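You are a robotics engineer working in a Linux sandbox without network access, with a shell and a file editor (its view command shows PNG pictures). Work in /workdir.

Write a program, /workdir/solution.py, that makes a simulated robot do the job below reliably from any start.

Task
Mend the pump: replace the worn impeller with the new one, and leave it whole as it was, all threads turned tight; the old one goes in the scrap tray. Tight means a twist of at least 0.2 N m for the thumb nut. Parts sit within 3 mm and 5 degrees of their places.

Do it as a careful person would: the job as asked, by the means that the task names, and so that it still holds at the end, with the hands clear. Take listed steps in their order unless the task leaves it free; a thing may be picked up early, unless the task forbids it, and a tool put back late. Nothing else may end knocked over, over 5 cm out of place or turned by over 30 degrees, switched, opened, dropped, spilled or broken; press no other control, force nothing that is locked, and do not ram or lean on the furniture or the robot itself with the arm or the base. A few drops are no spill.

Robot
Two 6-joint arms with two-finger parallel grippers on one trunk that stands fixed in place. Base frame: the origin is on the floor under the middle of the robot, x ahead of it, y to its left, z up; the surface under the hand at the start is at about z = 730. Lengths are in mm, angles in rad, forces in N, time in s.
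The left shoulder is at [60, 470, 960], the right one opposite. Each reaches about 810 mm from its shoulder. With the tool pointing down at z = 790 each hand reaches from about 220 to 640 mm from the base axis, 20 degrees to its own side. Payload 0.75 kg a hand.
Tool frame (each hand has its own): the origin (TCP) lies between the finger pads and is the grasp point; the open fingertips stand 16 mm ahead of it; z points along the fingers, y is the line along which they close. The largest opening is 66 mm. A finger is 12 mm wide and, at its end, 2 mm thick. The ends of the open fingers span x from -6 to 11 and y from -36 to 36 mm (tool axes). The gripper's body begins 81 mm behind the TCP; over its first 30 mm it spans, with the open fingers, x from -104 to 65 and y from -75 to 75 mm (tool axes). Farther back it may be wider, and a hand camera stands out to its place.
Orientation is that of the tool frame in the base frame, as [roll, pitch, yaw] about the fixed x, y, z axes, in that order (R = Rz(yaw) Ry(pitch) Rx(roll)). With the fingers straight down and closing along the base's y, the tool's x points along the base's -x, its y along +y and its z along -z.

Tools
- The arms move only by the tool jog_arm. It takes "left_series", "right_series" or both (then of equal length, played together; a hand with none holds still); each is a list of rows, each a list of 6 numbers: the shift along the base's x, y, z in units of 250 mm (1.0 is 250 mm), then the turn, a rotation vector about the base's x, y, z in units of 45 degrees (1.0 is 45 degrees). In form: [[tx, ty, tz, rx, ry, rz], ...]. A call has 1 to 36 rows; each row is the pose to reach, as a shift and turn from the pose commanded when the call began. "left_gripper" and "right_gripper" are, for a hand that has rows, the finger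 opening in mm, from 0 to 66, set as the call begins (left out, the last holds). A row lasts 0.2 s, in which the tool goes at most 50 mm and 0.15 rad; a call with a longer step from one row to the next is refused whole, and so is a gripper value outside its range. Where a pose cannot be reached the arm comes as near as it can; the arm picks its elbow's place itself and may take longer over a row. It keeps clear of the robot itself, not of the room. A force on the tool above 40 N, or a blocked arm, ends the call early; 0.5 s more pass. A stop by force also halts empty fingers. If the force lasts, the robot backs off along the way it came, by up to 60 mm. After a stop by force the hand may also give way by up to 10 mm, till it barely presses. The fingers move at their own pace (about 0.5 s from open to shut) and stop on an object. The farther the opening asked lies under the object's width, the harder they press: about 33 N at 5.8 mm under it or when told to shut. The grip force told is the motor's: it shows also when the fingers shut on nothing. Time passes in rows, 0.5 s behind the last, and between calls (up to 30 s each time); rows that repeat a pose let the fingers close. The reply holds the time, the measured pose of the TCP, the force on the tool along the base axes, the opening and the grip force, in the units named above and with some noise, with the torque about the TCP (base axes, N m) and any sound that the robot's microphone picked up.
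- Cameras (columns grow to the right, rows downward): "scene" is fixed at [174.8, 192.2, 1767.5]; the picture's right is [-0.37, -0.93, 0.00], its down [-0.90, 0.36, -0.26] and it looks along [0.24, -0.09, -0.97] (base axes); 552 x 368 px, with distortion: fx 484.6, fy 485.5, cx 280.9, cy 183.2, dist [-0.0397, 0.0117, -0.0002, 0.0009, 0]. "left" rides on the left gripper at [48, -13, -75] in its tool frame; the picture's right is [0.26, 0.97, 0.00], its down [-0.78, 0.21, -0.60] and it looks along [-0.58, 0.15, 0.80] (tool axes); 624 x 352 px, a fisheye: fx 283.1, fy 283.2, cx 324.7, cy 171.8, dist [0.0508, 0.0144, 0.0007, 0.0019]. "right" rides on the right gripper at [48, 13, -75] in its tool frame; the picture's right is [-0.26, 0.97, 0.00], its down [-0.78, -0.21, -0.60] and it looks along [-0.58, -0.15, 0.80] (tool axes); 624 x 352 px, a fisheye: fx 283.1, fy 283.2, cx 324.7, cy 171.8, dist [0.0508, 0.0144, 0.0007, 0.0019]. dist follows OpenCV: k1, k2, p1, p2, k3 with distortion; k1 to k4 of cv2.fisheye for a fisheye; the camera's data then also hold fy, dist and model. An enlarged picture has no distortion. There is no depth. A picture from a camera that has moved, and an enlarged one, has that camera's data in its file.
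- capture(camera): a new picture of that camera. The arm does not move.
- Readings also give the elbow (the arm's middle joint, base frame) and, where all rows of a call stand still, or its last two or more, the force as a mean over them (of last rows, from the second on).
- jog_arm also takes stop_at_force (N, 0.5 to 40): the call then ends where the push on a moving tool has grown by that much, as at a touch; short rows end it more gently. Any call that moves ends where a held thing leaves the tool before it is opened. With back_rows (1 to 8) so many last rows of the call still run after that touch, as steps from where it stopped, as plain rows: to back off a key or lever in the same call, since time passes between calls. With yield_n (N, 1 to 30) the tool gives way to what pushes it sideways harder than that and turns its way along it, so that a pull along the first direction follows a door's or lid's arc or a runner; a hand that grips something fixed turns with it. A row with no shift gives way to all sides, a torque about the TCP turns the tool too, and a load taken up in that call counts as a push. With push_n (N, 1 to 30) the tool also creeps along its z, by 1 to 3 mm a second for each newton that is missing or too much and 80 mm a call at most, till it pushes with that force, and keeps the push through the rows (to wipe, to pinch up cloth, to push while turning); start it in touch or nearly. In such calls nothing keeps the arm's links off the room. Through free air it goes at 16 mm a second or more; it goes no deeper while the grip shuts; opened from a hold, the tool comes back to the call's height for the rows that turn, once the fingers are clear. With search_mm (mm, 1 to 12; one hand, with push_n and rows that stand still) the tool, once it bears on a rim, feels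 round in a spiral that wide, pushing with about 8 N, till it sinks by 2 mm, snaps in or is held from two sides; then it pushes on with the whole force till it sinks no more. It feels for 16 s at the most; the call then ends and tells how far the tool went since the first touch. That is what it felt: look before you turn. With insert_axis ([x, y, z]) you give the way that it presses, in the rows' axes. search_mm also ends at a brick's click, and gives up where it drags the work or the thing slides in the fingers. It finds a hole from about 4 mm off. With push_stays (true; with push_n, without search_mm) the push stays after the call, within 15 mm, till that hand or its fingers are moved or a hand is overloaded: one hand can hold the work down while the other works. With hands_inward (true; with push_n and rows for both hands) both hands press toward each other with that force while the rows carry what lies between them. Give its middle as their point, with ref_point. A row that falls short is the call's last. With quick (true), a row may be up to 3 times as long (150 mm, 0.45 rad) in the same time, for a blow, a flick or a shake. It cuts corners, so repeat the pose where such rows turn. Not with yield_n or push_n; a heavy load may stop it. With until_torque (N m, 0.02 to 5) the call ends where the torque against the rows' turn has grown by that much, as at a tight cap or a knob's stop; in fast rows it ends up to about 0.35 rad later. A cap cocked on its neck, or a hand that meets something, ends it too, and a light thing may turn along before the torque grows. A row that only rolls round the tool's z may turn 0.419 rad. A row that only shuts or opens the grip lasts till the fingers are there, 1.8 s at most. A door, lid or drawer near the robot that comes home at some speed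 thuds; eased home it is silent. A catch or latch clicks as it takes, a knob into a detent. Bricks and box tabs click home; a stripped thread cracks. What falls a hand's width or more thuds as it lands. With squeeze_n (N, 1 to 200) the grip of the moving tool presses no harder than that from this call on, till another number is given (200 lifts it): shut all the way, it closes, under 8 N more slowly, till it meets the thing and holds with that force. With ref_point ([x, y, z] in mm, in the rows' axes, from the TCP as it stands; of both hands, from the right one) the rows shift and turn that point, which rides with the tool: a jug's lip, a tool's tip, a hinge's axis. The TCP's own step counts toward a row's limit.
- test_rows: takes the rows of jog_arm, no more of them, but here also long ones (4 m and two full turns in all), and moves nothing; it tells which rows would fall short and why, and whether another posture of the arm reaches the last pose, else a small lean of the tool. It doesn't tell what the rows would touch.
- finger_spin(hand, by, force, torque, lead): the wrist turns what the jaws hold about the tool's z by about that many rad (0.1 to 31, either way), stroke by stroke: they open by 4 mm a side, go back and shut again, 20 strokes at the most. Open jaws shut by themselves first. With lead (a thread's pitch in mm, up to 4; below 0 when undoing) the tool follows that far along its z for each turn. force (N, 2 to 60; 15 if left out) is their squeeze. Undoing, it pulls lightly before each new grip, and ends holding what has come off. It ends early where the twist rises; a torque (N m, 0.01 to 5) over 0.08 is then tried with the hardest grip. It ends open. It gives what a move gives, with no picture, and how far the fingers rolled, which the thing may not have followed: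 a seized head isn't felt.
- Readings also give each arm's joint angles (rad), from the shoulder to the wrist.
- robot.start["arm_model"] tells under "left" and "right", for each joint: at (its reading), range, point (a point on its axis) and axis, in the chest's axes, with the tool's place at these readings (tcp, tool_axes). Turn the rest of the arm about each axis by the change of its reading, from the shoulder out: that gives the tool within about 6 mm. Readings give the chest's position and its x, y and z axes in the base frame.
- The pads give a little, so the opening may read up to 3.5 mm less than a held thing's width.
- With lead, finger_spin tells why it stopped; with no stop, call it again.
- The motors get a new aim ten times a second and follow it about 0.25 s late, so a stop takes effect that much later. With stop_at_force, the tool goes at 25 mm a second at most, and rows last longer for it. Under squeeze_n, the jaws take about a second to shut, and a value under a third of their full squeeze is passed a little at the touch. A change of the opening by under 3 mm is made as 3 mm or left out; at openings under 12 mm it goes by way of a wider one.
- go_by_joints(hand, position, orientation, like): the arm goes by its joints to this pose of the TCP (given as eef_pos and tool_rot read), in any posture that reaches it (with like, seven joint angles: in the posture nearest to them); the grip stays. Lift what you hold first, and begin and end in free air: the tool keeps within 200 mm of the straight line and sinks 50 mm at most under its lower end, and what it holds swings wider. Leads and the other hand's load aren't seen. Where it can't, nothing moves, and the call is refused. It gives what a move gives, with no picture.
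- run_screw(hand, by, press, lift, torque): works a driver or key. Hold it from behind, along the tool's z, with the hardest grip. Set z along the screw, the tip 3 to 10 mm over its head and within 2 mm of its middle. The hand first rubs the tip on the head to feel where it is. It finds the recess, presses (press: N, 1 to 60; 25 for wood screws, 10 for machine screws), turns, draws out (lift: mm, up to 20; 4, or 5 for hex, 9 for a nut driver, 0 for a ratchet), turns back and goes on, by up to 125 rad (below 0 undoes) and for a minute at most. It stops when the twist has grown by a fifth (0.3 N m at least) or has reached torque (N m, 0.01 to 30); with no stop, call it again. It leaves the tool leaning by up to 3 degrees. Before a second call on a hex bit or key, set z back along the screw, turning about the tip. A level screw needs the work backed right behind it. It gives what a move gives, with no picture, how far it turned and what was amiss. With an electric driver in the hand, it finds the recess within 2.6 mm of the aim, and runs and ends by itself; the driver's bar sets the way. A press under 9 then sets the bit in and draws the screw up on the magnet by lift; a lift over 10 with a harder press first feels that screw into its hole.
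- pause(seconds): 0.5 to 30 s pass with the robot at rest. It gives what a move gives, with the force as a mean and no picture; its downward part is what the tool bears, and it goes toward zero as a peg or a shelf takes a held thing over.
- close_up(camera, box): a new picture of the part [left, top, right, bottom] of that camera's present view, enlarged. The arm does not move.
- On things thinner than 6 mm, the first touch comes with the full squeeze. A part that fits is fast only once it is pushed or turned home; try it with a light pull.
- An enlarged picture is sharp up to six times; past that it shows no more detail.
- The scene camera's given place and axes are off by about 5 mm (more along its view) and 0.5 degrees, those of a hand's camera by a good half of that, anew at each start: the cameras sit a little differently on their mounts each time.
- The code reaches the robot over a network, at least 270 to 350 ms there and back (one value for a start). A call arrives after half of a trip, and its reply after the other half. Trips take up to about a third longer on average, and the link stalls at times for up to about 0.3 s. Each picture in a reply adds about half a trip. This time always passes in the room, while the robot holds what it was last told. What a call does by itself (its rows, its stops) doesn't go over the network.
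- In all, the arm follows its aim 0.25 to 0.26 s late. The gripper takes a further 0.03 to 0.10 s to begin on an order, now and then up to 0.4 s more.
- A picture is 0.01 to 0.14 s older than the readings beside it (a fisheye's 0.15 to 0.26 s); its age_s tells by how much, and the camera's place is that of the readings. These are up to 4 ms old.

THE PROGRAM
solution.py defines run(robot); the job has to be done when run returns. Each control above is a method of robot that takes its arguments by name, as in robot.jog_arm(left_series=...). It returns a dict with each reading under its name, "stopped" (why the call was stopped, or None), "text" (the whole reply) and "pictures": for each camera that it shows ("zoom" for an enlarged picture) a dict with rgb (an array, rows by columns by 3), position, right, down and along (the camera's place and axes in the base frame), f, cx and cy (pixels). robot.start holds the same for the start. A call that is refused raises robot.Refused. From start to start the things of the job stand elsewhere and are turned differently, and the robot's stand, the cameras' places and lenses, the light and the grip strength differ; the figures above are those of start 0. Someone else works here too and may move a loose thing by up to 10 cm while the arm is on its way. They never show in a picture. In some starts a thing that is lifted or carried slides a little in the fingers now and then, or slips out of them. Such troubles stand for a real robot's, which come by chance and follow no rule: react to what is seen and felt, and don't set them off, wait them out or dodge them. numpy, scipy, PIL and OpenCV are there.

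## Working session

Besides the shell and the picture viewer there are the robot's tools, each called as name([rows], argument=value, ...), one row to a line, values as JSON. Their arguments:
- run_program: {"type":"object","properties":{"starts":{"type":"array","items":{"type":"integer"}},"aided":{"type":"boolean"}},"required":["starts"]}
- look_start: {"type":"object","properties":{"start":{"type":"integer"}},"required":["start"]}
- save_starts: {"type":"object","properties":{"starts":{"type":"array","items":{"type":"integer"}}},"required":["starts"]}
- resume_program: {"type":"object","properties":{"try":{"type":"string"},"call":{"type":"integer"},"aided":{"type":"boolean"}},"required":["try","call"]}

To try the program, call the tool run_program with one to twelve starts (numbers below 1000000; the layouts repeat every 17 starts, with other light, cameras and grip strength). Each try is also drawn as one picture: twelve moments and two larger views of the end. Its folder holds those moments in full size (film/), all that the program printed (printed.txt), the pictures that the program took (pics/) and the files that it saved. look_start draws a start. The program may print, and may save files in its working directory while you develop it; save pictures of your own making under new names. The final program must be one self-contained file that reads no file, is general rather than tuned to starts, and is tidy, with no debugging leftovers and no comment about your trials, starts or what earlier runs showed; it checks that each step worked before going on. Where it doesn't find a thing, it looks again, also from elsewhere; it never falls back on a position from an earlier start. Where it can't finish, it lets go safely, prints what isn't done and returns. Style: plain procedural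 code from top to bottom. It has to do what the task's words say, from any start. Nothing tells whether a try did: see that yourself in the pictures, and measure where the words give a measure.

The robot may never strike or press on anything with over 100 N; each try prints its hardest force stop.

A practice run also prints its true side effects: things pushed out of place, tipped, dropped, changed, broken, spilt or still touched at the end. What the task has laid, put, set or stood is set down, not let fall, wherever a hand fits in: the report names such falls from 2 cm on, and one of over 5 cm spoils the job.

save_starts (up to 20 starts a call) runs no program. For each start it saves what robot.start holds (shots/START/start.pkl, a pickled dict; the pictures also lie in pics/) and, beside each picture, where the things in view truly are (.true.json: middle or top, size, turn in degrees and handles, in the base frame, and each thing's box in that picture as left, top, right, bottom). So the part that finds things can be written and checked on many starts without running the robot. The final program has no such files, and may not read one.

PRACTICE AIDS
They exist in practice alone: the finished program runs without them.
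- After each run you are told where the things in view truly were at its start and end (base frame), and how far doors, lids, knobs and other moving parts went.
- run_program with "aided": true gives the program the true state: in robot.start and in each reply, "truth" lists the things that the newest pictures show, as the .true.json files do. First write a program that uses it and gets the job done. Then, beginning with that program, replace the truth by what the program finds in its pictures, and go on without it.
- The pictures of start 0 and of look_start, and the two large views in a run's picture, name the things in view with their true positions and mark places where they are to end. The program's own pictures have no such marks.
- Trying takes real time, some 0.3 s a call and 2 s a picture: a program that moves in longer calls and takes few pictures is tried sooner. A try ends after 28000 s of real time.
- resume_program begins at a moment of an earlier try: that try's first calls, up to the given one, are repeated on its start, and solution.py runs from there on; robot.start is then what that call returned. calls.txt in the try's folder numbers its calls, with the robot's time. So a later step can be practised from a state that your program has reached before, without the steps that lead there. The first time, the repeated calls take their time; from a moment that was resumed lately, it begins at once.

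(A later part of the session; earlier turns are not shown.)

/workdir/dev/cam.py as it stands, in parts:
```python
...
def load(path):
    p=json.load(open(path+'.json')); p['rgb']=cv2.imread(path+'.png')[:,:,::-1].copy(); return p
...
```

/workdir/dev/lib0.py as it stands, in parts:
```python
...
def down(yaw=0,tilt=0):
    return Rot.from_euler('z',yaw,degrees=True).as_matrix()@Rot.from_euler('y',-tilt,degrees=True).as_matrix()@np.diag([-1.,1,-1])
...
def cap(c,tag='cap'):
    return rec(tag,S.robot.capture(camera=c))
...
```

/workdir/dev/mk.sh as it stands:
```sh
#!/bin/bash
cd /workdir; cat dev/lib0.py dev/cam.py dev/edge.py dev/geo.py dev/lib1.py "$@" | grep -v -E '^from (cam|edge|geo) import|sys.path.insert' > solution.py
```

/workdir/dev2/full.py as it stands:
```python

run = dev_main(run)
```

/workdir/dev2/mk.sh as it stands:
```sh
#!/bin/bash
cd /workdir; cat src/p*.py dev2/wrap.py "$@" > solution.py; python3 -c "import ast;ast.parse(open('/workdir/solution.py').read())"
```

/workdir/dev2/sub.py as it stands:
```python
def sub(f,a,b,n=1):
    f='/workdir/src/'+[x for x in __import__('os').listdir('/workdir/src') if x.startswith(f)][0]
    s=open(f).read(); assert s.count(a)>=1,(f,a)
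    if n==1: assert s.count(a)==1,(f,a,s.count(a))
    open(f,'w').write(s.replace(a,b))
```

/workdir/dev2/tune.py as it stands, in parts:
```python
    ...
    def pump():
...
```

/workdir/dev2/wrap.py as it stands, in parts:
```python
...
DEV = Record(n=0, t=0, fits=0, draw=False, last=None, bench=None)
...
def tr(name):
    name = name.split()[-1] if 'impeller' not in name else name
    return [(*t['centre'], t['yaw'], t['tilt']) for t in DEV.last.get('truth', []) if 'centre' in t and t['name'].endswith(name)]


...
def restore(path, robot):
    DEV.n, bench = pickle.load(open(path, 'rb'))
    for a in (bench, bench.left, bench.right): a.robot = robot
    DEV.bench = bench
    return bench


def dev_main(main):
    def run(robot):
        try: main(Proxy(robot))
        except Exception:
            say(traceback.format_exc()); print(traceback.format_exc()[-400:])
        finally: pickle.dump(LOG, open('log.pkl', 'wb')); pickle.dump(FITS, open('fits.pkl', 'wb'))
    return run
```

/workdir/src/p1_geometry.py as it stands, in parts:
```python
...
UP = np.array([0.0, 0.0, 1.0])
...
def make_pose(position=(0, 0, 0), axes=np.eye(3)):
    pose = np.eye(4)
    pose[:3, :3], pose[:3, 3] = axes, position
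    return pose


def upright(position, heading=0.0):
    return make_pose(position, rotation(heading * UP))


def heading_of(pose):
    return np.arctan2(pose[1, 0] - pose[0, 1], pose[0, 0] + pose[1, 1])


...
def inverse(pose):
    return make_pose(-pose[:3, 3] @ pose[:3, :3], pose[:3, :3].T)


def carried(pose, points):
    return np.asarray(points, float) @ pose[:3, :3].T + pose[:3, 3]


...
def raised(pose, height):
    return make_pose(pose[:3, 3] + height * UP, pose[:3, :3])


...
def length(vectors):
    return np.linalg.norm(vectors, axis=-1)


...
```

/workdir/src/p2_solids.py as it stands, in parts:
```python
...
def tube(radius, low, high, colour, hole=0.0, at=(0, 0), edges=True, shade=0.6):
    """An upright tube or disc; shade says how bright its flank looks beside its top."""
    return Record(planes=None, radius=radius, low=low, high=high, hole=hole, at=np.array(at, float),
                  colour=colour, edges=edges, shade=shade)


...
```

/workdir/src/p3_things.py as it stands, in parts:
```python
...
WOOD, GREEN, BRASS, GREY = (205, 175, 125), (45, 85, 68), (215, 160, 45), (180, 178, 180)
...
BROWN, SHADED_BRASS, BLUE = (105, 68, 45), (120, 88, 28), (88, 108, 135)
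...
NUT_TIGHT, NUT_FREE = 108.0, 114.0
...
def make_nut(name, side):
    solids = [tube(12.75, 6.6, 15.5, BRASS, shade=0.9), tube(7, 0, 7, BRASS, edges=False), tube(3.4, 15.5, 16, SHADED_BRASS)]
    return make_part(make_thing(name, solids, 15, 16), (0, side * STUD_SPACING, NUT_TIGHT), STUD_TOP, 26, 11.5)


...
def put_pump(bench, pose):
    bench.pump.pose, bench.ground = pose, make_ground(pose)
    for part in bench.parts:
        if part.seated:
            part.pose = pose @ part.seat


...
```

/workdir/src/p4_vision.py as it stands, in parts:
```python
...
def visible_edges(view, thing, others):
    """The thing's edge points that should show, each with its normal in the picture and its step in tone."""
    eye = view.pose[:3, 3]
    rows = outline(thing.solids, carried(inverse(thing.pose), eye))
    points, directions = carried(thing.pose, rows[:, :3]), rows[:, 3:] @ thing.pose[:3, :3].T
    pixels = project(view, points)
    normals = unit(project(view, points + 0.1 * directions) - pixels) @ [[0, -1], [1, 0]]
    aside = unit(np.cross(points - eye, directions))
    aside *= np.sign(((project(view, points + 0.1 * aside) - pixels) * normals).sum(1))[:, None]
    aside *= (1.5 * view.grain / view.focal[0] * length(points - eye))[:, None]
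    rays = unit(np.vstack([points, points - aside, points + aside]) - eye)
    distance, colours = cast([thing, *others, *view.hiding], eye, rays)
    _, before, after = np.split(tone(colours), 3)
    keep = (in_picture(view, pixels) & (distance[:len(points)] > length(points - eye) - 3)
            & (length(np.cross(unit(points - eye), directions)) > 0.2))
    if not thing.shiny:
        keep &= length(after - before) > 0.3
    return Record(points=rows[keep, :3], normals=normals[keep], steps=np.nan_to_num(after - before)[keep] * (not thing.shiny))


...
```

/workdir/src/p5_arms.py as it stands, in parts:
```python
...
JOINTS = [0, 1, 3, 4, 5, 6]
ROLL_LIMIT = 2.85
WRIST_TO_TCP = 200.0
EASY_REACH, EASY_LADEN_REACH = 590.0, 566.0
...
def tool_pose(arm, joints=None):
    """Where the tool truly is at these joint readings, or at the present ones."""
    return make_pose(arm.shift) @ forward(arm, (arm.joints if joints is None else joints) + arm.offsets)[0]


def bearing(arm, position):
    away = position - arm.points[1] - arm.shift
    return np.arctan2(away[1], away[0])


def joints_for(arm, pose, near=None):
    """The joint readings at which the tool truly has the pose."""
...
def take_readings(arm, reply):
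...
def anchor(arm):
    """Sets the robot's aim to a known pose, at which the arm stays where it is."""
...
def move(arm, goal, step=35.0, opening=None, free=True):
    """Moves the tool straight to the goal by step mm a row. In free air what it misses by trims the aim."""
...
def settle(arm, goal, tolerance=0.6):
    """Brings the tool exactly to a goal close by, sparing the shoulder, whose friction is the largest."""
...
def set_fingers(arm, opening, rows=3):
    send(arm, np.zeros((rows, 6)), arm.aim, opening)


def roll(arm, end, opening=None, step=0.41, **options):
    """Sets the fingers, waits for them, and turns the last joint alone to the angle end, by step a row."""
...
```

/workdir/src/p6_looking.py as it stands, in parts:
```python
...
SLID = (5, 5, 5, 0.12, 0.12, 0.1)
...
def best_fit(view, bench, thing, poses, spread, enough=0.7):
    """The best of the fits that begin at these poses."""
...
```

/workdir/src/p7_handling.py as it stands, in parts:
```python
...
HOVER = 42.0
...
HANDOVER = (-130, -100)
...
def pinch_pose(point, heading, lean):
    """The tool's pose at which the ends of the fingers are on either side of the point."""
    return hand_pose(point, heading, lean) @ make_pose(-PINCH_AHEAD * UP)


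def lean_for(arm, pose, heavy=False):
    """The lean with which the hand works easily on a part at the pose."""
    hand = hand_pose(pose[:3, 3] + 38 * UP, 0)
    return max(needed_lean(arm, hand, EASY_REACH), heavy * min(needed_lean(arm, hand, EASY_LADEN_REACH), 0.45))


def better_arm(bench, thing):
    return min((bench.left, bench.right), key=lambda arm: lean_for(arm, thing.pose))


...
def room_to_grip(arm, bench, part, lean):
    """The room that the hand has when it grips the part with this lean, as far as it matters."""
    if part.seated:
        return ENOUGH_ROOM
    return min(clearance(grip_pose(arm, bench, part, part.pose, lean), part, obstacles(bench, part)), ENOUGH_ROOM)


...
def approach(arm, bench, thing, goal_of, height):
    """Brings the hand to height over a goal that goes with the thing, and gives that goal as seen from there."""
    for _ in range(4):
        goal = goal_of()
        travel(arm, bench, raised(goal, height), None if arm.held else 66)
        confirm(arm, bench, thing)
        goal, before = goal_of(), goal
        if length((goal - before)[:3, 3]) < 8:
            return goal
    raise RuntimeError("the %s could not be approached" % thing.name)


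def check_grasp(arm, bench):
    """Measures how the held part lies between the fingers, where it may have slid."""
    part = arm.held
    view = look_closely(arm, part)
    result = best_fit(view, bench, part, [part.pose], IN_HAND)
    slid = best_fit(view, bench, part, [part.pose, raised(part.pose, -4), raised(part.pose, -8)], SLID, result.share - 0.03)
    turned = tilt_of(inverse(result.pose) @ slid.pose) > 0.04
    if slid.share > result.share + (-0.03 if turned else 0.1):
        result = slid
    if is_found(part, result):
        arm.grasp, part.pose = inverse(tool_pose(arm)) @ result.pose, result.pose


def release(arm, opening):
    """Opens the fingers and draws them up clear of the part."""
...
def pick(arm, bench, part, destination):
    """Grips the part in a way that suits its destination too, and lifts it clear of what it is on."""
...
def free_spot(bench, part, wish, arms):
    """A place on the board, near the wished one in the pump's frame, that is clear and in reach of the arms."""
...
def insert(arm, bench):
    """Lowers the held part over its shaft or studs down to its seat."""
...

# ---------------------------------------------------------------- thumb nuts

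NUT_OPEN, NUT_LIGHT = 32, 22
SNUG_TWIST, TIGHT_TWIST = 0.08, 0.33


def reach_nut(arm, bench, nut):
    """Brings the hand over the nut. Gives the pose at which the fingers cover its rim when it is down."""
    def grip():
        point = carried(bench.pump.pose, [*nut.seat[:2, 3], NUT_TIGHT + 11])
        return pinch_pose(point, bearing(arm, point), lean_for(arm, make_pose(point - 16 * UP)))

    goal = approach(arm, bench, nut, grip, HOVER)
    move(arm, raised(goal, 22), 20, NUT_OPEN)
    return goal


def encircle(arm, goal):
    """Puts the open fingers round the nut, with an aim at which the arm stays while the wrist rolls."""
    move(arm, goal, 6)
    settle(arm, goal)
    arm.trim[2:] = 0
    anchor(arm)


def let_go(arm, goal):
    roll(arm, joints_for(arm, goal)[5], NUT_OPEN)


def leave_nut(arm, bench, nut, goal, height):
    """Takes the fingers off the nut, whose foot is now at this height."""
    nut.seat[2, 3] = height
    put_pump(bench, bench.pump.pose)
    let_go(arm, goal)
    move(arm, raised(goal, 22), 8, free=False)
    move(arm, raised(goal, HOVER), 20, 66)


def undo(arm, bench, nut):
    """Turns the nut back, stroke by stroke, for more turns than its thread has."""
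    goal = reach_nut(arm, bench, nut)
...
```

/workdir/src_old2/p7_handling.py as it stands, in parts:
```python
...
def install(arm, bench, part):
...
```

```bash
cd /workdir && tail -22 runs/036_start109/dev.txt | sed -E 's/ +/ /g' | cut -c1-190; python3 - <<'E'
import pickle
L=pickle.load(open('/workdir/runs/036_start109/log.pkl','rb'))
last=None
for e in L:
    t=e['r'].get('truth',[])
    p=[x['centre'] for x in t if x['name']=='coolant pump' and 'centre' in x]
    n=[(x['centre'],x['tilt'],x['yaw']) for x in t if x['name']=='thumb nut' and x['centre'][2]>800]
    k=(str(p),str([(a[0][2],a[1]) for a in n]))
    if k!=last and e['name']=='jog_arm' and max(abs(r[5]) for r in e['kw']['left_series'])>1: print(e['n'],e['kw'].get('left_gripper'),p,n)
    last=k
E
```

```text
[587 1392s] move left (472.6 10.9 890.7 | h -47.4 tilt 9.3 -10.3) off [-0.5 -0.01 0.03 0.05 0.28 -0.05] F [-3. 3.8 -1.8] T [-0.05 -0.04 0.02] w 24.8 33
[591 1398s] settle 4 off [ 0.5 -0.51 0.33 -0.1 0.01 -0.02] trim [-0.35 -0.07 2.37 -1.03 -2.98 0.27]
[592 1401s] move left (472.6 10.9 882.7 | h -47.4 tilt 9.3 -10.3) off [ 0.89 -1.19 5.03 -0.32 -0.17 -0.02] F [-1.3 0.5 2.6] T [-0.03 -0.04 0. ] w 24.8 33
[593 1406s] FEEL (1.0,) off [-0.73 0.12 -0.77 0.31 0.14 -0.26] F [ 4.6 -5. 2.6] T [0.3 0.05 0.04] w 24.8 33
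[594 1407s] move left (471.8 11.0 879.2 | h -47.7 tilt 9.2 -10.4) off [-0.01 0.02 2.63 0. -0.12 -0.11] F [0.7 0.2 4.9] T [-0.03 -0.08 0. ] w 24.8 33
[595 1409s] fingers 35 F [ 0.2 -0.2 -0.8] T [ 0.02 0.07 -0.01] w 35.0 0
[596 1411s] move left (472.0 10.8 895.1 | h -47.8 tilt 9.4 -10.5) off [-0.28 -0.14 -0.91 -0.09 -0.07 -0.01] F [ 1. -1.5 -0.5] T [-0.1 -0.06 0.02] w 35.0 0
[597 1414s] move left (472.0 10.8 925.1 | h -47.8 tilt 9.4 -10.5) off [ 2.15 -0.02 2. -0.03 -0.24 -0.13] F [ 2.4 -2.3 0.1] T [ 0.02 0.02 -0.01] w 65.8 0
[598 1415s] move left (471.1 12.4 914.3 | h -47.5 tilt 8.5 -9.2) off [ 0.57 -0.07 -0.32 -0.05 -0.04 -0.03] F [-1.6 1.6 -0.3] T [ 0.04 -0.03 -0.01] w 65.8 0
[599 1415s] fit 27 pump share 0.74 n 216 (472.6 76.2 742.3 | h 0.0 tilt 0.0 0.0) moved [-0.13 -0.4 -0.24 -0.01 0.02 0.06] [(487.0, 78.0, 802.0, -90.0, 0)]
[600 1418s] move left (471.0 12.0 894.0 | h -47.5 tilt 8.6 -9.4) off [ 1.09 -0.39 0.63 -0.23 -0.17 0.03] F [-1.6 0.6 -0.6] T [-0.12 -0.08 0.03] w 31.8 0
[601 1420s] move left (471.0 12.0 876.0 | h -47.5 tilt 8.6 -9.4) off [ 0.55 -0.62 0.53 -0.01 0.01 -0.06] F [ 2.4 -2.1 0.3] T [0.03 0.03 0.01] w 31.8 0
[602 1422s] settle 1 off [-0.25 0.28 0.33 0.21 0.2 0.05] trim [ 0.23 -3.21 6.86 -1.32 -5.7 0.69]
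[604 1426s] roll 2.850 at 2.844 32 [ -2.21 -63.91 134.46] F [-1. 1.4 -1.7] T [-0.09 -0.06 -0.02] w 31.8 0
[605 1428s] fingers 22 F [ 4.3 -5.1 0.5] T [ 0.11 0.12 -0.01] w 24.8 12
[606 1438s] roll -2.850 at -2.844 None [ -1.81 -63.83 136.15] F [ 1.1 -1.4 -0.7] T [0.17 0.14 0.06] w 24.8 15
[607 1442s] roll 2.850 at 2.840 32 [ -2.01 -64.21 134.85] F [-0.3 -0.2 -0.8] T [-0.09 -0.09 -0.01] w 31.8 0
[608 1444s] fingers 22 F [-3.4 2.6 1.4] T [-0.16 -0.03 -0.01] w 24.8 13
[609 1453s] roll -2.850 at -2.841 None [ -2.61 -63.32 137.95] F [ 1.6 -2.4 3.3] T [0.12 0.19 0.08] w 24.8 14
[610 1455s] roll -2.850 at -2.849 32 [ -1.7 -64.33 141.15] F [-4.7 6. -2.5] T [-0.07 -0.04 0.01] w 31.8 0
[611 1458s] STOP stopped in row 10 (left hand): the held thing left the tool; the commanded pose is now the measured one
[611 1458s] TEXT stopped in row 10 (left hand): the held thing left the tool; the commanded pose is now the measured one
427 None [[486.0, 79.0, 802.0]] [([479.0, 13.0, 863.0], 0, 75.0)]
430 None [[486.0, 79.0, 802.0]] [([479.0, 13.0, 862.0], 0, 105.0)]
432 22.0 [[486.0, 79.0, 802.0]] [([479.0, 13.0, 863.0], 0, 74.0)]
434 22.0 [[486.0, 79.0, 802.0]] [([479.0, 13.0, 864.0], 1, 45.0)]
435 32.0 [[486.0, 79.0, 802.0]] [([479.0, 13.0, 864.0], 0, 45.0)]
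436 22.0 [[486.0, 79.0, 802.0]] [([479.0, 13.0, 868.0], 6, 17.0)]
437 32.0 [[486.0, 79.0, 802.0]] [([480.0, 12.0, 864.0], 0, -10.0)]
470 None [[486.0, 79.0, 802.0]] [([479.0, 13.0, 868.0], 6, 18.0)]
471 32.0 [[486.0, 79.0, 802.0]] [([479.0, 13.0, 864.0], 0, 18.0)]
473 None [[486.0, 79.0, 802.0]] [([478.0, 13.0, 863.0], 0, 45.0)]
475 22.0 [[486.0, 79.0, 802.0]] [([478.0, 13.0, 865.0], 2, 14.0)]
476 32.0 [[486.0, 79.0, 802.0]] [([479.0, 13.0, 864.0], 0, 10.0)]
477 22.0 [[486.0, 79.0, 802.0]] [([478.0, 14.0, 865.0], 19, -17.0)]
478 32.0 [[486.0, 79.0, 802.0]] [([479.0, 12.0, 864.0], 0, -19.0)]
479 22.0 [[486.0, 79.0, 802.0]] [([479.0, 14.0, 866.0], 15, -46.0)]
480 32.0 [[486.0, 79.0, 802.0]] [([479.0, 12.0, 864.0], 0, -47.0)]
517 None [[487.0, 79.0, 802.0]] [([480.0, 13.0, 863.0], 0, -15.0)]
520 None [[487.0, 78.0, 802.0]] [([480.0, 12.0, 862.0], 0, 16.0)]
522 22.0 [[487.0, 78.0, 802.0]] [([480.0, 12.0, 863.0], 0, -18.0)]
524 22.0 [[487.0, 78.0, 802.0]] [([480.0, 12.0, 864.0], 0, -137.0)]
526 22.0 [[487.0, 78.0, 802.0]] [([480.0, 12.0, 866.0], 3, -164.0)]
527 32.0 [[487.0, 78.0, 802.0]] [([480.0, 12.0, 864.0], 0, -164.0)]
561 None [[487.0, 78.0, 802.0]] [([480.0, 12.0, 863.0], 0, -134.0)]
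564 None [[487.0, 78.0, 802.0]] [([480.0, 12.0, 862.0], 0, -104.0)]
566 22.0 [[487.0, 78.0, 802.0]] [([480.0, 12.0, 863.0], 0, -136.0)]
568 22.0 [[487.0, 78.0, 802.0]] [([480.0, 12.0, 865.0], 1, -166.0)]
569 32.0 [[487.0, 78.0, 802.0]] [([480.0, 12.0, 864.0], 0, -172.0)]
570 22.0 [[487.0, 78.0, 802.0]] [([480.0, 13.0, 865.0], 5, 166.0)]
571 32.0 [[487.0, 78.0, 802.0]] [([480.0, 12.0, 864.0], 0, 164.0)]
606 None [[487.0, 78.0, 802.0]] [([480.0, 12.0, 863.0], 0, -165.0)]
609 None [[487.0, 78.0, 802.0]] [([480.0, 12.0, 862.0], 0, -133.0)]
611 22.0 [[493.0, 71.0, 802.0]] [([486.0, 5.0, 862.0], 0, -65.0)]
```

```bash
cd /workdir && python3 - <<'E'
s=open('src/p7_handling.py').read()
i=s.index('# ---------------------------------------------------------------- thumb nuts')
s=s[:i]+'''# ---------------------------------------------------------------- thumb nuts

NUT_OPEN, NUT_LIGHT = 32, 22
SNUG_TWIST, TIGHT_TWIST = 0.08, 0.33
LONG_STROKE, SHORT_STROKE = 2.85, 0.8


def reach_nut(arm, bench, nut):
    """Puts the open fingers round the nut. Gives the pose at which they cover its rim when it is down."""
    def grip():
        point = carried(bench.pump.pose, [*nut.seat[:2, 3], NUT_TIGHT + 11.5])
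        return pinch_pose(point, bearing(arm, point), lean_for(arm, make_pose(point - 16 * UP)))

    goal = approach(arm, bench, nut, grip, HOVER)
    move(arm, raised(goal, 22), 20, NUT_OPEN)
    centre(arm, raised(goal, 0.6 * (nut.seat[2, 3] - NUT_TIGHT)))
    return goal


def centre(arm, goal):
    """Brings the hand exactly to the goal, and leaves it with an aim at which it stays while the wrist rolls."""
    move(arm, goal, 6)
    settle(arm, goal)
    arm.trim[2:] = 0
    anchor(arm)


def wind_up(arm, goal, start, turns):
    """Rolls the open fingers to a stroke's start, and keeps them at the rim of a nut that is so many turns up."""
    roll(arm, start, NUT_OPEN)
    here, wanted = tool_pose(arm), goal[:3, 3] + 0.6 * max(turns, 0) * UP
    if length(here[:3, 3] - wanted) > 3.5:
        centre(arm, make_pose(wanted, here[:3, :3]))


def leave_nut(arm, bench, nut, goal, height):
    """Takes the fingers off the nut, whose foot is now at this height."""
    nut.seat[2, 3] = height
    put_pump(bench, bench.pump.pose)
    roll(arm, joints_for(arm, goal)[5], NUT_OPEN)
    move(arm, raised(goal, 22), 8, free=False)
    move(arm, raised(goal, HOVER), 20, 66)


def undo(arm, bench, nut):
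    """Turns the nut back for more turns than its thread has; the last strokes are short, not to lever it off."""
    goal, turns = reach_nut(arm, bench, nut), 0
    for stroke in [LONG_STROKE] * 6 + [SHORT_STROKE] * 5:
        wind_up(arm, goal, -stroke, turns)
        roll(arm, stroke, NUT_LIGHT if turns else 0)
        turns += stroke / np.pi
    leave_nut(arm, bench, nut, goal, NUT_FREE)


def pull_tight(arm, goal):
    """Turns the snug nut on in small steps with the hardest grip. Tells whether the twist was reached."""
    wind_up(arm, goal, 0.5, 0)
    set_fingers(arm, 0)
    twists = [0.0]
    for _ in range(16):
        roll(arm, arm.aim[5] - (0.06 if twists[-1] < TIGHT_TWIST else 0.01))
        twists.append(-arm.torque @ tool_pose(arm)[:3, 2])
        if min(twists[-2:]) > TIGHT_TWIST:
            return True
    return False


def tighten(arm, bench, nut):
    """Starts the nut on its thread with short strokes, runs it down with long ones, and pulls it tight."""
    goal, turns = reach_nut(arm, bench, nut), NUT_FREE - NUT_TIGHT
    for stroke in [SHORT_STROKE] * 4 + [LONG_STROKE] * 10:
        wind_up(arm, goal, stroke, turns)
        set_fingers(arm, NUT_LIGHT)
        if roll(arm, -stroke, step=0.18, until_torque=SNUG_TWIST) and pull_tight(arm, goal):
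            leave_nut(arm, bench, nut, goal, NUT_TIGHT)
            return
        if arm.squeeze < 2.5:
            break
        turns -= stroke / np.pi
    leave_nut(arm, bench, nut, goal, NUT_FREE)
    nut.seated = False
    raise RuntimeError("the %s did not take its thread" % nut.name)


'''
open('src/p7_handling.py','w').write(s)
exec(open('dev2/sub.py').read())
sub('p5','ROLL_LIMIT = 2.85\n','')
E
cat > dev2/x14.py <<'E'

def experiment(robot):
    bench = restore(STATE, robot)
    arm=bench.left; nut=bench.nuts[0]
    take_readings(arm, robot.start)
    install(bench,nut)
    def st(): return '%.0f/%s'%(tool_pose(arm)[2,3]-742,''.join('%.0f,%.0f'%(t[2]-858,t[4]) for t in tr('nut') if t[2]>800))
    for k in range(12):
        try:
            n0=DEV.n; goal=reach_nut(arm,bench,nut); out=[]; turns=6
            for stroke in [SHORT_STROKE]*4+[LONG_STROKE]:
                wind_up(arm,goal,stroke,turns); set_fingers(arm, NUT_LIGHT)
                snug=roll(arm,-stroke,step=0.18,until_torque=SNUG_TWIST); turns-=stroke/np.pi
                out.append(st()+'S'*snug)
                if arm.squeeze<2.5: print(out,'LOST'); return
            out.append('|')
            for stroke in [LONG_STROKE]+[SHORT_STROKE]*8:
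                wind_up(arm,goal,-stroke,min(turns,6)); roll(arm,stroke,NUT_LIGHT); turns+=stroke/np.pi
                out.append(st())
            print(k,DEV.n-n0,' '.join(out))
            leave_nut(arm,bench,nut,goal,NUT_FREE)
            pick(arm,bench,nut,nut.pose)
            insert(arm,bench); nut.seated=True; release(arm,35); put_pump(bench,bench.pump.pose)
        except RuntimeError as e:
            print(k,out,e); return
STATE='/workdir/runs/033_start109/state_11.pkl'
run = dev_main(experiment)
E
dev2/mk.sh dev2/x14.py
```

```text
(no output)
```

resume_program(try="033_start109", call=385, aided=true)

```text
start 109: the program ran to its end; ended at 2894 s after 913 calls; force stops 0; side effects: none; picture: runs/037_start109/film.png
truly, at the start (base frame, mm): new impeller middle [442.0, -59.0, 753.0], turned -92.0 degrees; pump cover middle [479.0, 80.0, 852.0], turned -90.0 degrees; inlet strainer middle [479.0, 80.0, 863.0], turned -90.0 degrees; thumb nut middle [479.0, 146.0, 858.0], turned -90.0 degrees; thumb nut middle [479.0, 14.0, 858.0], turned -90.0 degrees; scrap tray top [389.0, -190.0, 746.0], turned -90.0 degrees; coolant pump middle [486.0, 80.0, 802.0], turned -90.0 degrees; pump board middle [459.0, 80.0, 742.0], turned -90.0 degrees; scrap tray middle [389.0, -190.0, 754.0], turned -90.0 degrees
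truly, at the end (base frame, mm): pump cover middle [482.0, 76.0, 852.0], turned -90.0 degrees; inlet strainer middle [482.0, 76.0, 863.0], turned -90.0 degrees; thumb nut middle [481.0, 259.0, 750.0], turned 23.0 degrees; thumb nut middle [481.0, 11.0, 864.0], turned -178.0 degrees; worn impeller middle [390.0, -189.0, 757.0], turned -119.0 degrees; scrap tray top [389.0, -190.0, 746.0], turned -90.0 degrees; coolant pump middle [488.0, 77.0, 802.0], turned -90.0 degrees; pump board middle [460.0, 78.0, 742.0], turned -90.0 degrees; scrap tray middle [389.0, -190.0, 754.0], turned -90.0 degrees; leaflet middle [776.0, 81.0, 863.0], turned -93.0 degrees
0 54 137/6,0S 135/5,0 137/5,0 137/5,0 138/4,0 | 129/5,0 131/5,0 134/5,0 138/6,0 135/6,0 135/7,11 135/8,9 137/7,11 138/7,11
1 48 136/6,0 135/5,0 136/5,0 137/5,0 138/4,0 | 134/5,0 136/5,0 137/5,0 137/6,0 135/6,8 136/7,8 136/7,10 135/8,9 135/8,7
2 52 135/6,0 134/5,0 137/5,0 134/5,0 134/4,0 | 133/5,0 133/5,0 133/5,0 133/6,0 132/6,3 132/7,12 135/9,15 135/7,12 135/8,9
3 40 133/6,0 133/5,0 134/5,0 133/5,0 134/4,0 | 135/5,0 134/5,0 134/5,0 134/6,0 134/6,0 133/7,11 138/7,10 138/8,10 137/7,9
4 54 137/6,0 135/5,0 136/5,0 132/5,0 130/4,0 | 129/5,0 130/5,0 131/5,0 135/6,0 135/9,3 133/7,11 134/7,9 134/7,10 135/7,8
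5 48 136/6,0 136/6,0S 137/5,0 136/5,0 136/4,0 | 134/5,0 132/5,0 133/6,0 135/6,0 135/7,7 134/7,7 135/7,9 135/8,9 134/7,8
6 50 136/6,0S 136/6,0 138/5,0 135/5,0S 135/4,0 | 136/5,0 135/5,0 135/6,0 135/6,0 136/8,8 135/7,8 137/7,9 137/7,9 134/7,10
7 51 135/7,9 139/6,0 133/5,0 135/5,0 135/4,0 | 136/5,0 131/5,0 133/6,0 134/6,0 137/11,13 135/9,14 134/7,13 138/7,9 133/7,9
8 60 133/6,0 134/5,0 135/5,0 134/5,0S 132/4,0 | 133/5,0 133/5,0 133/6,0 134/6,0 137/8,8 136/7,9 138/10,12 137/7,8 134/7,9
9 51 135/6,0 136/5,0 136/5,0S 136/5,0 136/4,0 | 131/5,0 132/5,0 131/5,0 134/6,0 136/7,9 135/7,9 135/6,10 135/7,11 136/8,9
10 48 135/6,0 133/5,0 133/5,0 134/5,0 135/4,0 | 135/5,0 133/5,0 133/5,0 134/6,0 133/6,0 138/7,8 135/7,8 136/7,9 136/7,9
11 38 134/6,0 135/6,0 137/5,0 135/5,0 136/4,0 | 135/5,0 134/5,0 135/6,0 135/6,0 134/7,7 137/7,8 137/7,9 136/7,8 139/7,8
```

```bash
cd /workdir && python3 - <<'E'
exec(open('dev2/sub.py').read())
sub('p7','''    """Turns the nut back for more turns than its thread has; the last strokes are short, not to lever it off."""
    goal, turns = reach_nut(arm, bench, nut), 0
    for stroke in [LONG_STROKE] * 6 + [SHORT_STROKE] * 5:
''','''    """Turns the nut back to the end of its thread, or a turn more. The last strokes are short, not to lever it off."""
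    goal, turns = reach_nut(arm, bench, nut), nut.seat[2, 3] - NUT_TIGHT
    for stroke in [LONG_STROKE] * (0 if turns else 6) + [SHORT_STROKE] * 4:
''')
sub('p7','''0.6 * max(turns, 0) * UP''','''0.6 * np.clip(turns, 0, NUT_FREE - NUT_TIGHT) * UP''')
sub('p7','''    for stroke in [SHORT_STROKE] * 4 + [LONG_STROKE] * 10:
        wind_up(arm, goal, stroke, turns)
        set_fingers(arm, NUT_LIGHT)
        if roll(arm, -stroke, step=0.18, until_torque=SNUG_TWIST) and pull_tight(arm, goal):
            leave_nut(arm, bench, nut, goal, NUT_TIGHT)
            return
        if arm.squeeze < 2.5:
            break
        turns -= stroke / np.pi
''','''    for _ in range(4):
        wind_up(arm, goal, SHORT_STROKE, turns)
        roll(arm, -SHORT_STROKE, NUT_LIGHT, 0.18)
    for stroke in range(10):
        wind_up(arm, goal, LONG_STROKE, turns - 1 - stroke)
        set_fingers(arm, NUT_LIGHT)
        if arm.squeeze < 2.5:
            break
        if roll(arm, -LONG_STROKE, step=0.18, until_torque=SNUG_TWIST) and pull_tight(arm, goal):
            leave_nut(arm, bench, nut, goal, NUT_TIGHT)
            return
''')
E
grep -h "fingers 22" runs/03[2-7]_*/dev.txt | awk '{print $NF}' | sort -n | uniq -c | head -8; awk 'length>120{print FILENAME": "FNR": "length}' src/p*.py
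```

```text
     11 0
      1 7
      1 8
     12 12
     31 13
      6 14
     17 15
    137 16
src/p3_things.py: 73: 125
src/p4_vision.py: 62: 126
src/p7_handling.py: 103: 124
```

```bash
cd /workdir && python3 - <<'E'
exec(open('dev2/sub.py').read())
sub('p3','''    solids = [tube(12.75, 6.6, 15.5, BRASS, shade=0.9), tube(7, 0, 7, BRASS, edges=False), tube(3.4, 15.5, 16, SHADED_BRASS)]
''','''    solids = [tube(12.75, 6.6, 15.5, BRASS, shade=0.9), tube(7, 0, 7, BRASS, edges=False),
              tube(3.4, 15.5, 16, SHADED_BRASS)]
''')
sub('p4','''    return Record(points=rows[keep, :3], normals=normals[keep], steps=np.nan_to_num(after - before)[keep] * (not thing.shiny))
''','''    steps = np.nan_to_num(after - before) * (not thing.shiny)
    return Record(points=rows[keep, :3], normals=normals[keep], steps=steps[keep])
''')
sub('p7','''    slid = best_fit(view, bench, part, [part.pose, raised(part.pose, -4), raised(part.pose, -8)], SLID, result.share - 0.03)
''','''    slid = best_fit(view, bench, part, [raised(part.pose, -drop) for drop in (0, 4, 8)], SLID, result.share - 0.03)
''')
E
awk 'length>120{print FILENAME": "FNR": "length}' src/p*.py; dev2/mk.sh dev2/full.py; cat > /tmp/t.py <<'E'
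exec(open('/workdir/dev2/off.py').read())
import time
for run,st in (('033_start100','08'),('033_start109','06'),('033_start104','07')):
    n,b=pickle.load(open('/workdir/runs/%s/state_%s.pkl'%(run,st),'rb'))
    for part,wish in ((b.cap,(70,180)),(b.nuts[0],(-70,180)),(b.nuts[1],(0,180)),(b.cover,(50,305)),(b.strainer,(-80,305)),(b.new,HANDOVER)):
        t=time.time(); s=free_spot(b,part,wish,[b.left]); r=room_to_grip(b.left,b,part,0)
        print(run,part.name,carried(inverse(b.pump.pose),s)[:2],carried(inverse(b.pump.pose),part.pose[:3,3])[:2],r,'%.1fs'%(time.time()-t))
n,b=pickle.load(open('/workdir/runs/033_start100/state_08.pkl','rb'))
for xy in ((0,143),(30,135),(0,110),(75,0),(-85,0),(120,150),(125,0),(90,60),(-70,-70)):
    b.cap.pose=b.pump.pose@upright([*xy,0]); print(xy,[round(room_to_grip(b.left,b,b.cap,l),1) for l in (0,.2,-.2,.4,-.4)])
E
python3 /tmp/t.py
```

```text
033_start100 hub cap [ 72. 180.] [ 73.68 180.5 ] 5.0 0.1s
033_start100 right thumb nut [-70. 180.] [-69.44 178.39] 5.0 0.0s
033_start100 left thumb nut [ -0. 180.] [  1.65 180.52] 5.0 0.0s
033_start100 cover [ 52. 305.] [ 54.51 304.56] 5.0 0.1s
033_start100 strainer [-82. 305.] [-77.69 306.05] 5.0 0.0s
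033_start100 new impeller [-131. -120.] [-0.  0.] 5.0 0.0s
033_start109 hub cap [ 72. 180.] [ 73.23 179.28] 5.0 0.0s
033_start109 right thumb nut [-70. 180.] [-68.74 180.08] 5.0 0.0s
033_start109 left thumb nut [  0. 180.] [ -0.06 179.98] 5.0 0.0s
033_start109 cover [ 52. 305.] [ 53.69 304.56] 5.0 0.1s
033_start109 strainer [-82. 305.] [-81.13 304.67] 5.0 0.0s
033_start109 new impeller [-131. -110.] [ -37.4  -138.69] -1.3046767147397702 0.1s
033_start104 hub cap [ 72. 180.] [ 74.14 180.52] 5.0 0.0s
033_start104 right thumb nut [-70. 180.] [-68.08 180.4 ] 5.0 0.0s
033_start104 left thumb nut [  0. 180.] [  2.27 181.18] 5.0 0.0s
033_start104 cover [ 52. 305.] [ 55.63 305.54] 5.0 0.1s
033_start104 strainer [-82. 305.] [-78.16 305.97] 5.0 0.0s
033_start104 new impeller [-131. -120.] [  88.13 -326.39] 5.0 0.2s
(0, 143) [np.float64(-3.0), np.float64(-2.1), np.float64(2.5), 5.0, 5.0]
(30, 135) [np.float64(-1.5), np.float64(-2.9), np.float64(2.5), 5.0, 5.0]
(0, 110) [np.float64(-20.0), np.float64(-9.0), np.float64(-11.7), 5.0, np.float64(2.4)]
(75, 0) [np.float64(-12.8), np.float64(0.6), np.float64(-13.0), np.float64(-2.2), np.float64(-14.0)]
(-85, 0) [np.float64(-12.1), np.float64(-0.9), np.float64(-8.8), 5.0, np.float64(3.6)]
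(120, 150) [np.float64(3.9), np.float64(4.3), np.float64(4.3), 5.0, 5.0]
(125, 0) [np.float64(-2.0), np.float64(-2.1), np.float64(-2.2), np.float64(-2.6), np.float64(-4.2)]
(90, 60) [np.float64(-3.3), np.float64(-1.4), np.float64(-5.0), np.float64(-1.8), np.float64(-2.6)]
(-70, -70) [np.float64(-13.8), np.float64(-3.8), np.float64(-7.4), np.float64(-2.8), np.float64(-3.7)]
```

```bash
cd /workdir && cat > /tmp/t.py <<'E'
exec(open('/workdir/dev2/off.py').read())
seen={}
for f in sorted(glob.glob('/workdir/runs/03[0-3]_*/state_07.pkl'))[::-1]+sorted(glob.glob('/workdir/runs/02[0-9]_*/state_07.pkl'))[::-1]:
    k=int(f.split('start')[1].split('/')[0])%17
    if k in seen: continue
    n,b=pickle.load(open(f,'rb')); seen[k]=1
    for p in b.parts: p.heavy=p.name in('cover','new impeller','worn impeller')
    b.tray.heavy=False
    p=b.new; far=lean_for(b.left,p.pose)>0.05; arm=better_arm(b,p) if far else b.left
    lean=lean_for(arm,p.pose,True)
    if not far: lean=max(lean,lean_for(arm,b.pump.pose@p.seat,True))
    print(k,'pump',b.pump.pose[:2,3].round(),'%.0f'%np.degrees(heading_of(b.pump.pose)),'new',carried(inverse(b.pump.pose),p.pose[:3,3])[:2].round(),'tray',carried(inverse(b.pump.pose),b.tray.pose[:3,3])[:2].round(),arm.side,'%.2f'%lean,[float(round(room_to_grip(arm,b,p,l),1)) for l in (lean,0,.2,-.2,.4,-.4)])
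E
python3 /tmp/t.py | sort -n
```

```text
0 pump [422. 235.] 0 new [  37. -163.] tray [ -92. -269.] left 0.04 [5.0, 5.0, 5.0, 5.0, 5.0, 5.0]
1 pump [427. 130.] 0 new [  38. -271.] tray [ -92. -271.] right 0.00 [5.0, 5.0, 5.0, 5.0, 5.0, 5.0]
2 pump [541. 126.] -0 new [  88. -326.] tray [ -91. -271.] right 0.27 [5.0, 5.0, 5.0, 5.0, 5.0, 5.0]
3 pump [475. 132.] 0 new [ 136. -274.] tray [   2. -166.] right 0.37 [5.0, -10.0, -7.8, 0.5, 5.0, 5.0]
4 pump [426. 131.] 0 new [  15. -150.] tray [ -92. -270.] right 0.14 [5.0, 5.0, 5.0, 5.0, 5.0, 5.0]
5 pump [434. 131.] 0 new [ 112. -314.] tray [ -89. -271.] right 0.00 [5.0, 5.0, 5.0, 5.0, 5.0, 5.0]
6 pump [430. 131.] 0 new [  44. -275.] tray [ -92. -271.] right 0.00 [5.0, 5.0, 5.0, 5.0, 5.0, 5.0]
7 pump [470.  78.] -0 new [ -37. -139.] tray [ -91. -271.] right 0.00 [-1.1, -1.1, 5.0, 5.0, 5.0, 5.0]
8 pump [428. 147.] 0 new [  79. -295.] tray [ -91. -272.] right 0.00 [5.0, 5.0, 5.0, 5.0, 5.0, 5.0]
9 pump [393.  81.] 0 new [  98. -321.] tray [  79. -155.] right 0.00 [5.0, 5.0, 5.0, 5.0, 5.0, 5.0]
10 pump [483.  68.] -0 new [  71. -323.] tray [ -88. -271.] right 0.00 [5.0, 5.0, 5.0, 5.0, 5.0, 5.0]
11 pump [430. 137.] -0 new [  47. -289.] tray [ -88. -271.] right 0.00 [5.0, 5.0, 5.0, 5.0, 5.0, 5.0]
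12 pump [438. 173.] 0 new [ -14. -143.] tray [  -2. -298.] left 0.00 [-2.1, -2.1, 5.0, 5.0, 5.0, 5.0]
13 pump [429. 127.] -0 new [  53. -286.] tray [ -91. -271.] right 0.00 [5.0, 5.0, 5.0, 5.0, 5.0, 5.0]
14 pump [391.  91.] -0 new [  -7. -138.] tray [   4. -287.] right 0.00 [-9.2, -9.2, 5.0, 5.0, 5.0, 5.0]
15 pump [432. 119.] -0 new [  48. -158.] tray [ -92. -270.] right 0.20 [5.0, 5.0, 5.0, 5.0, 5.0, 5.0]
16 pump [423.  78.] -0 new [  94. -316.] tray [ -91. -270.] right 0.00 [5.0, 5.0, 5.0, 5.0, 5.0, 5.0]
```

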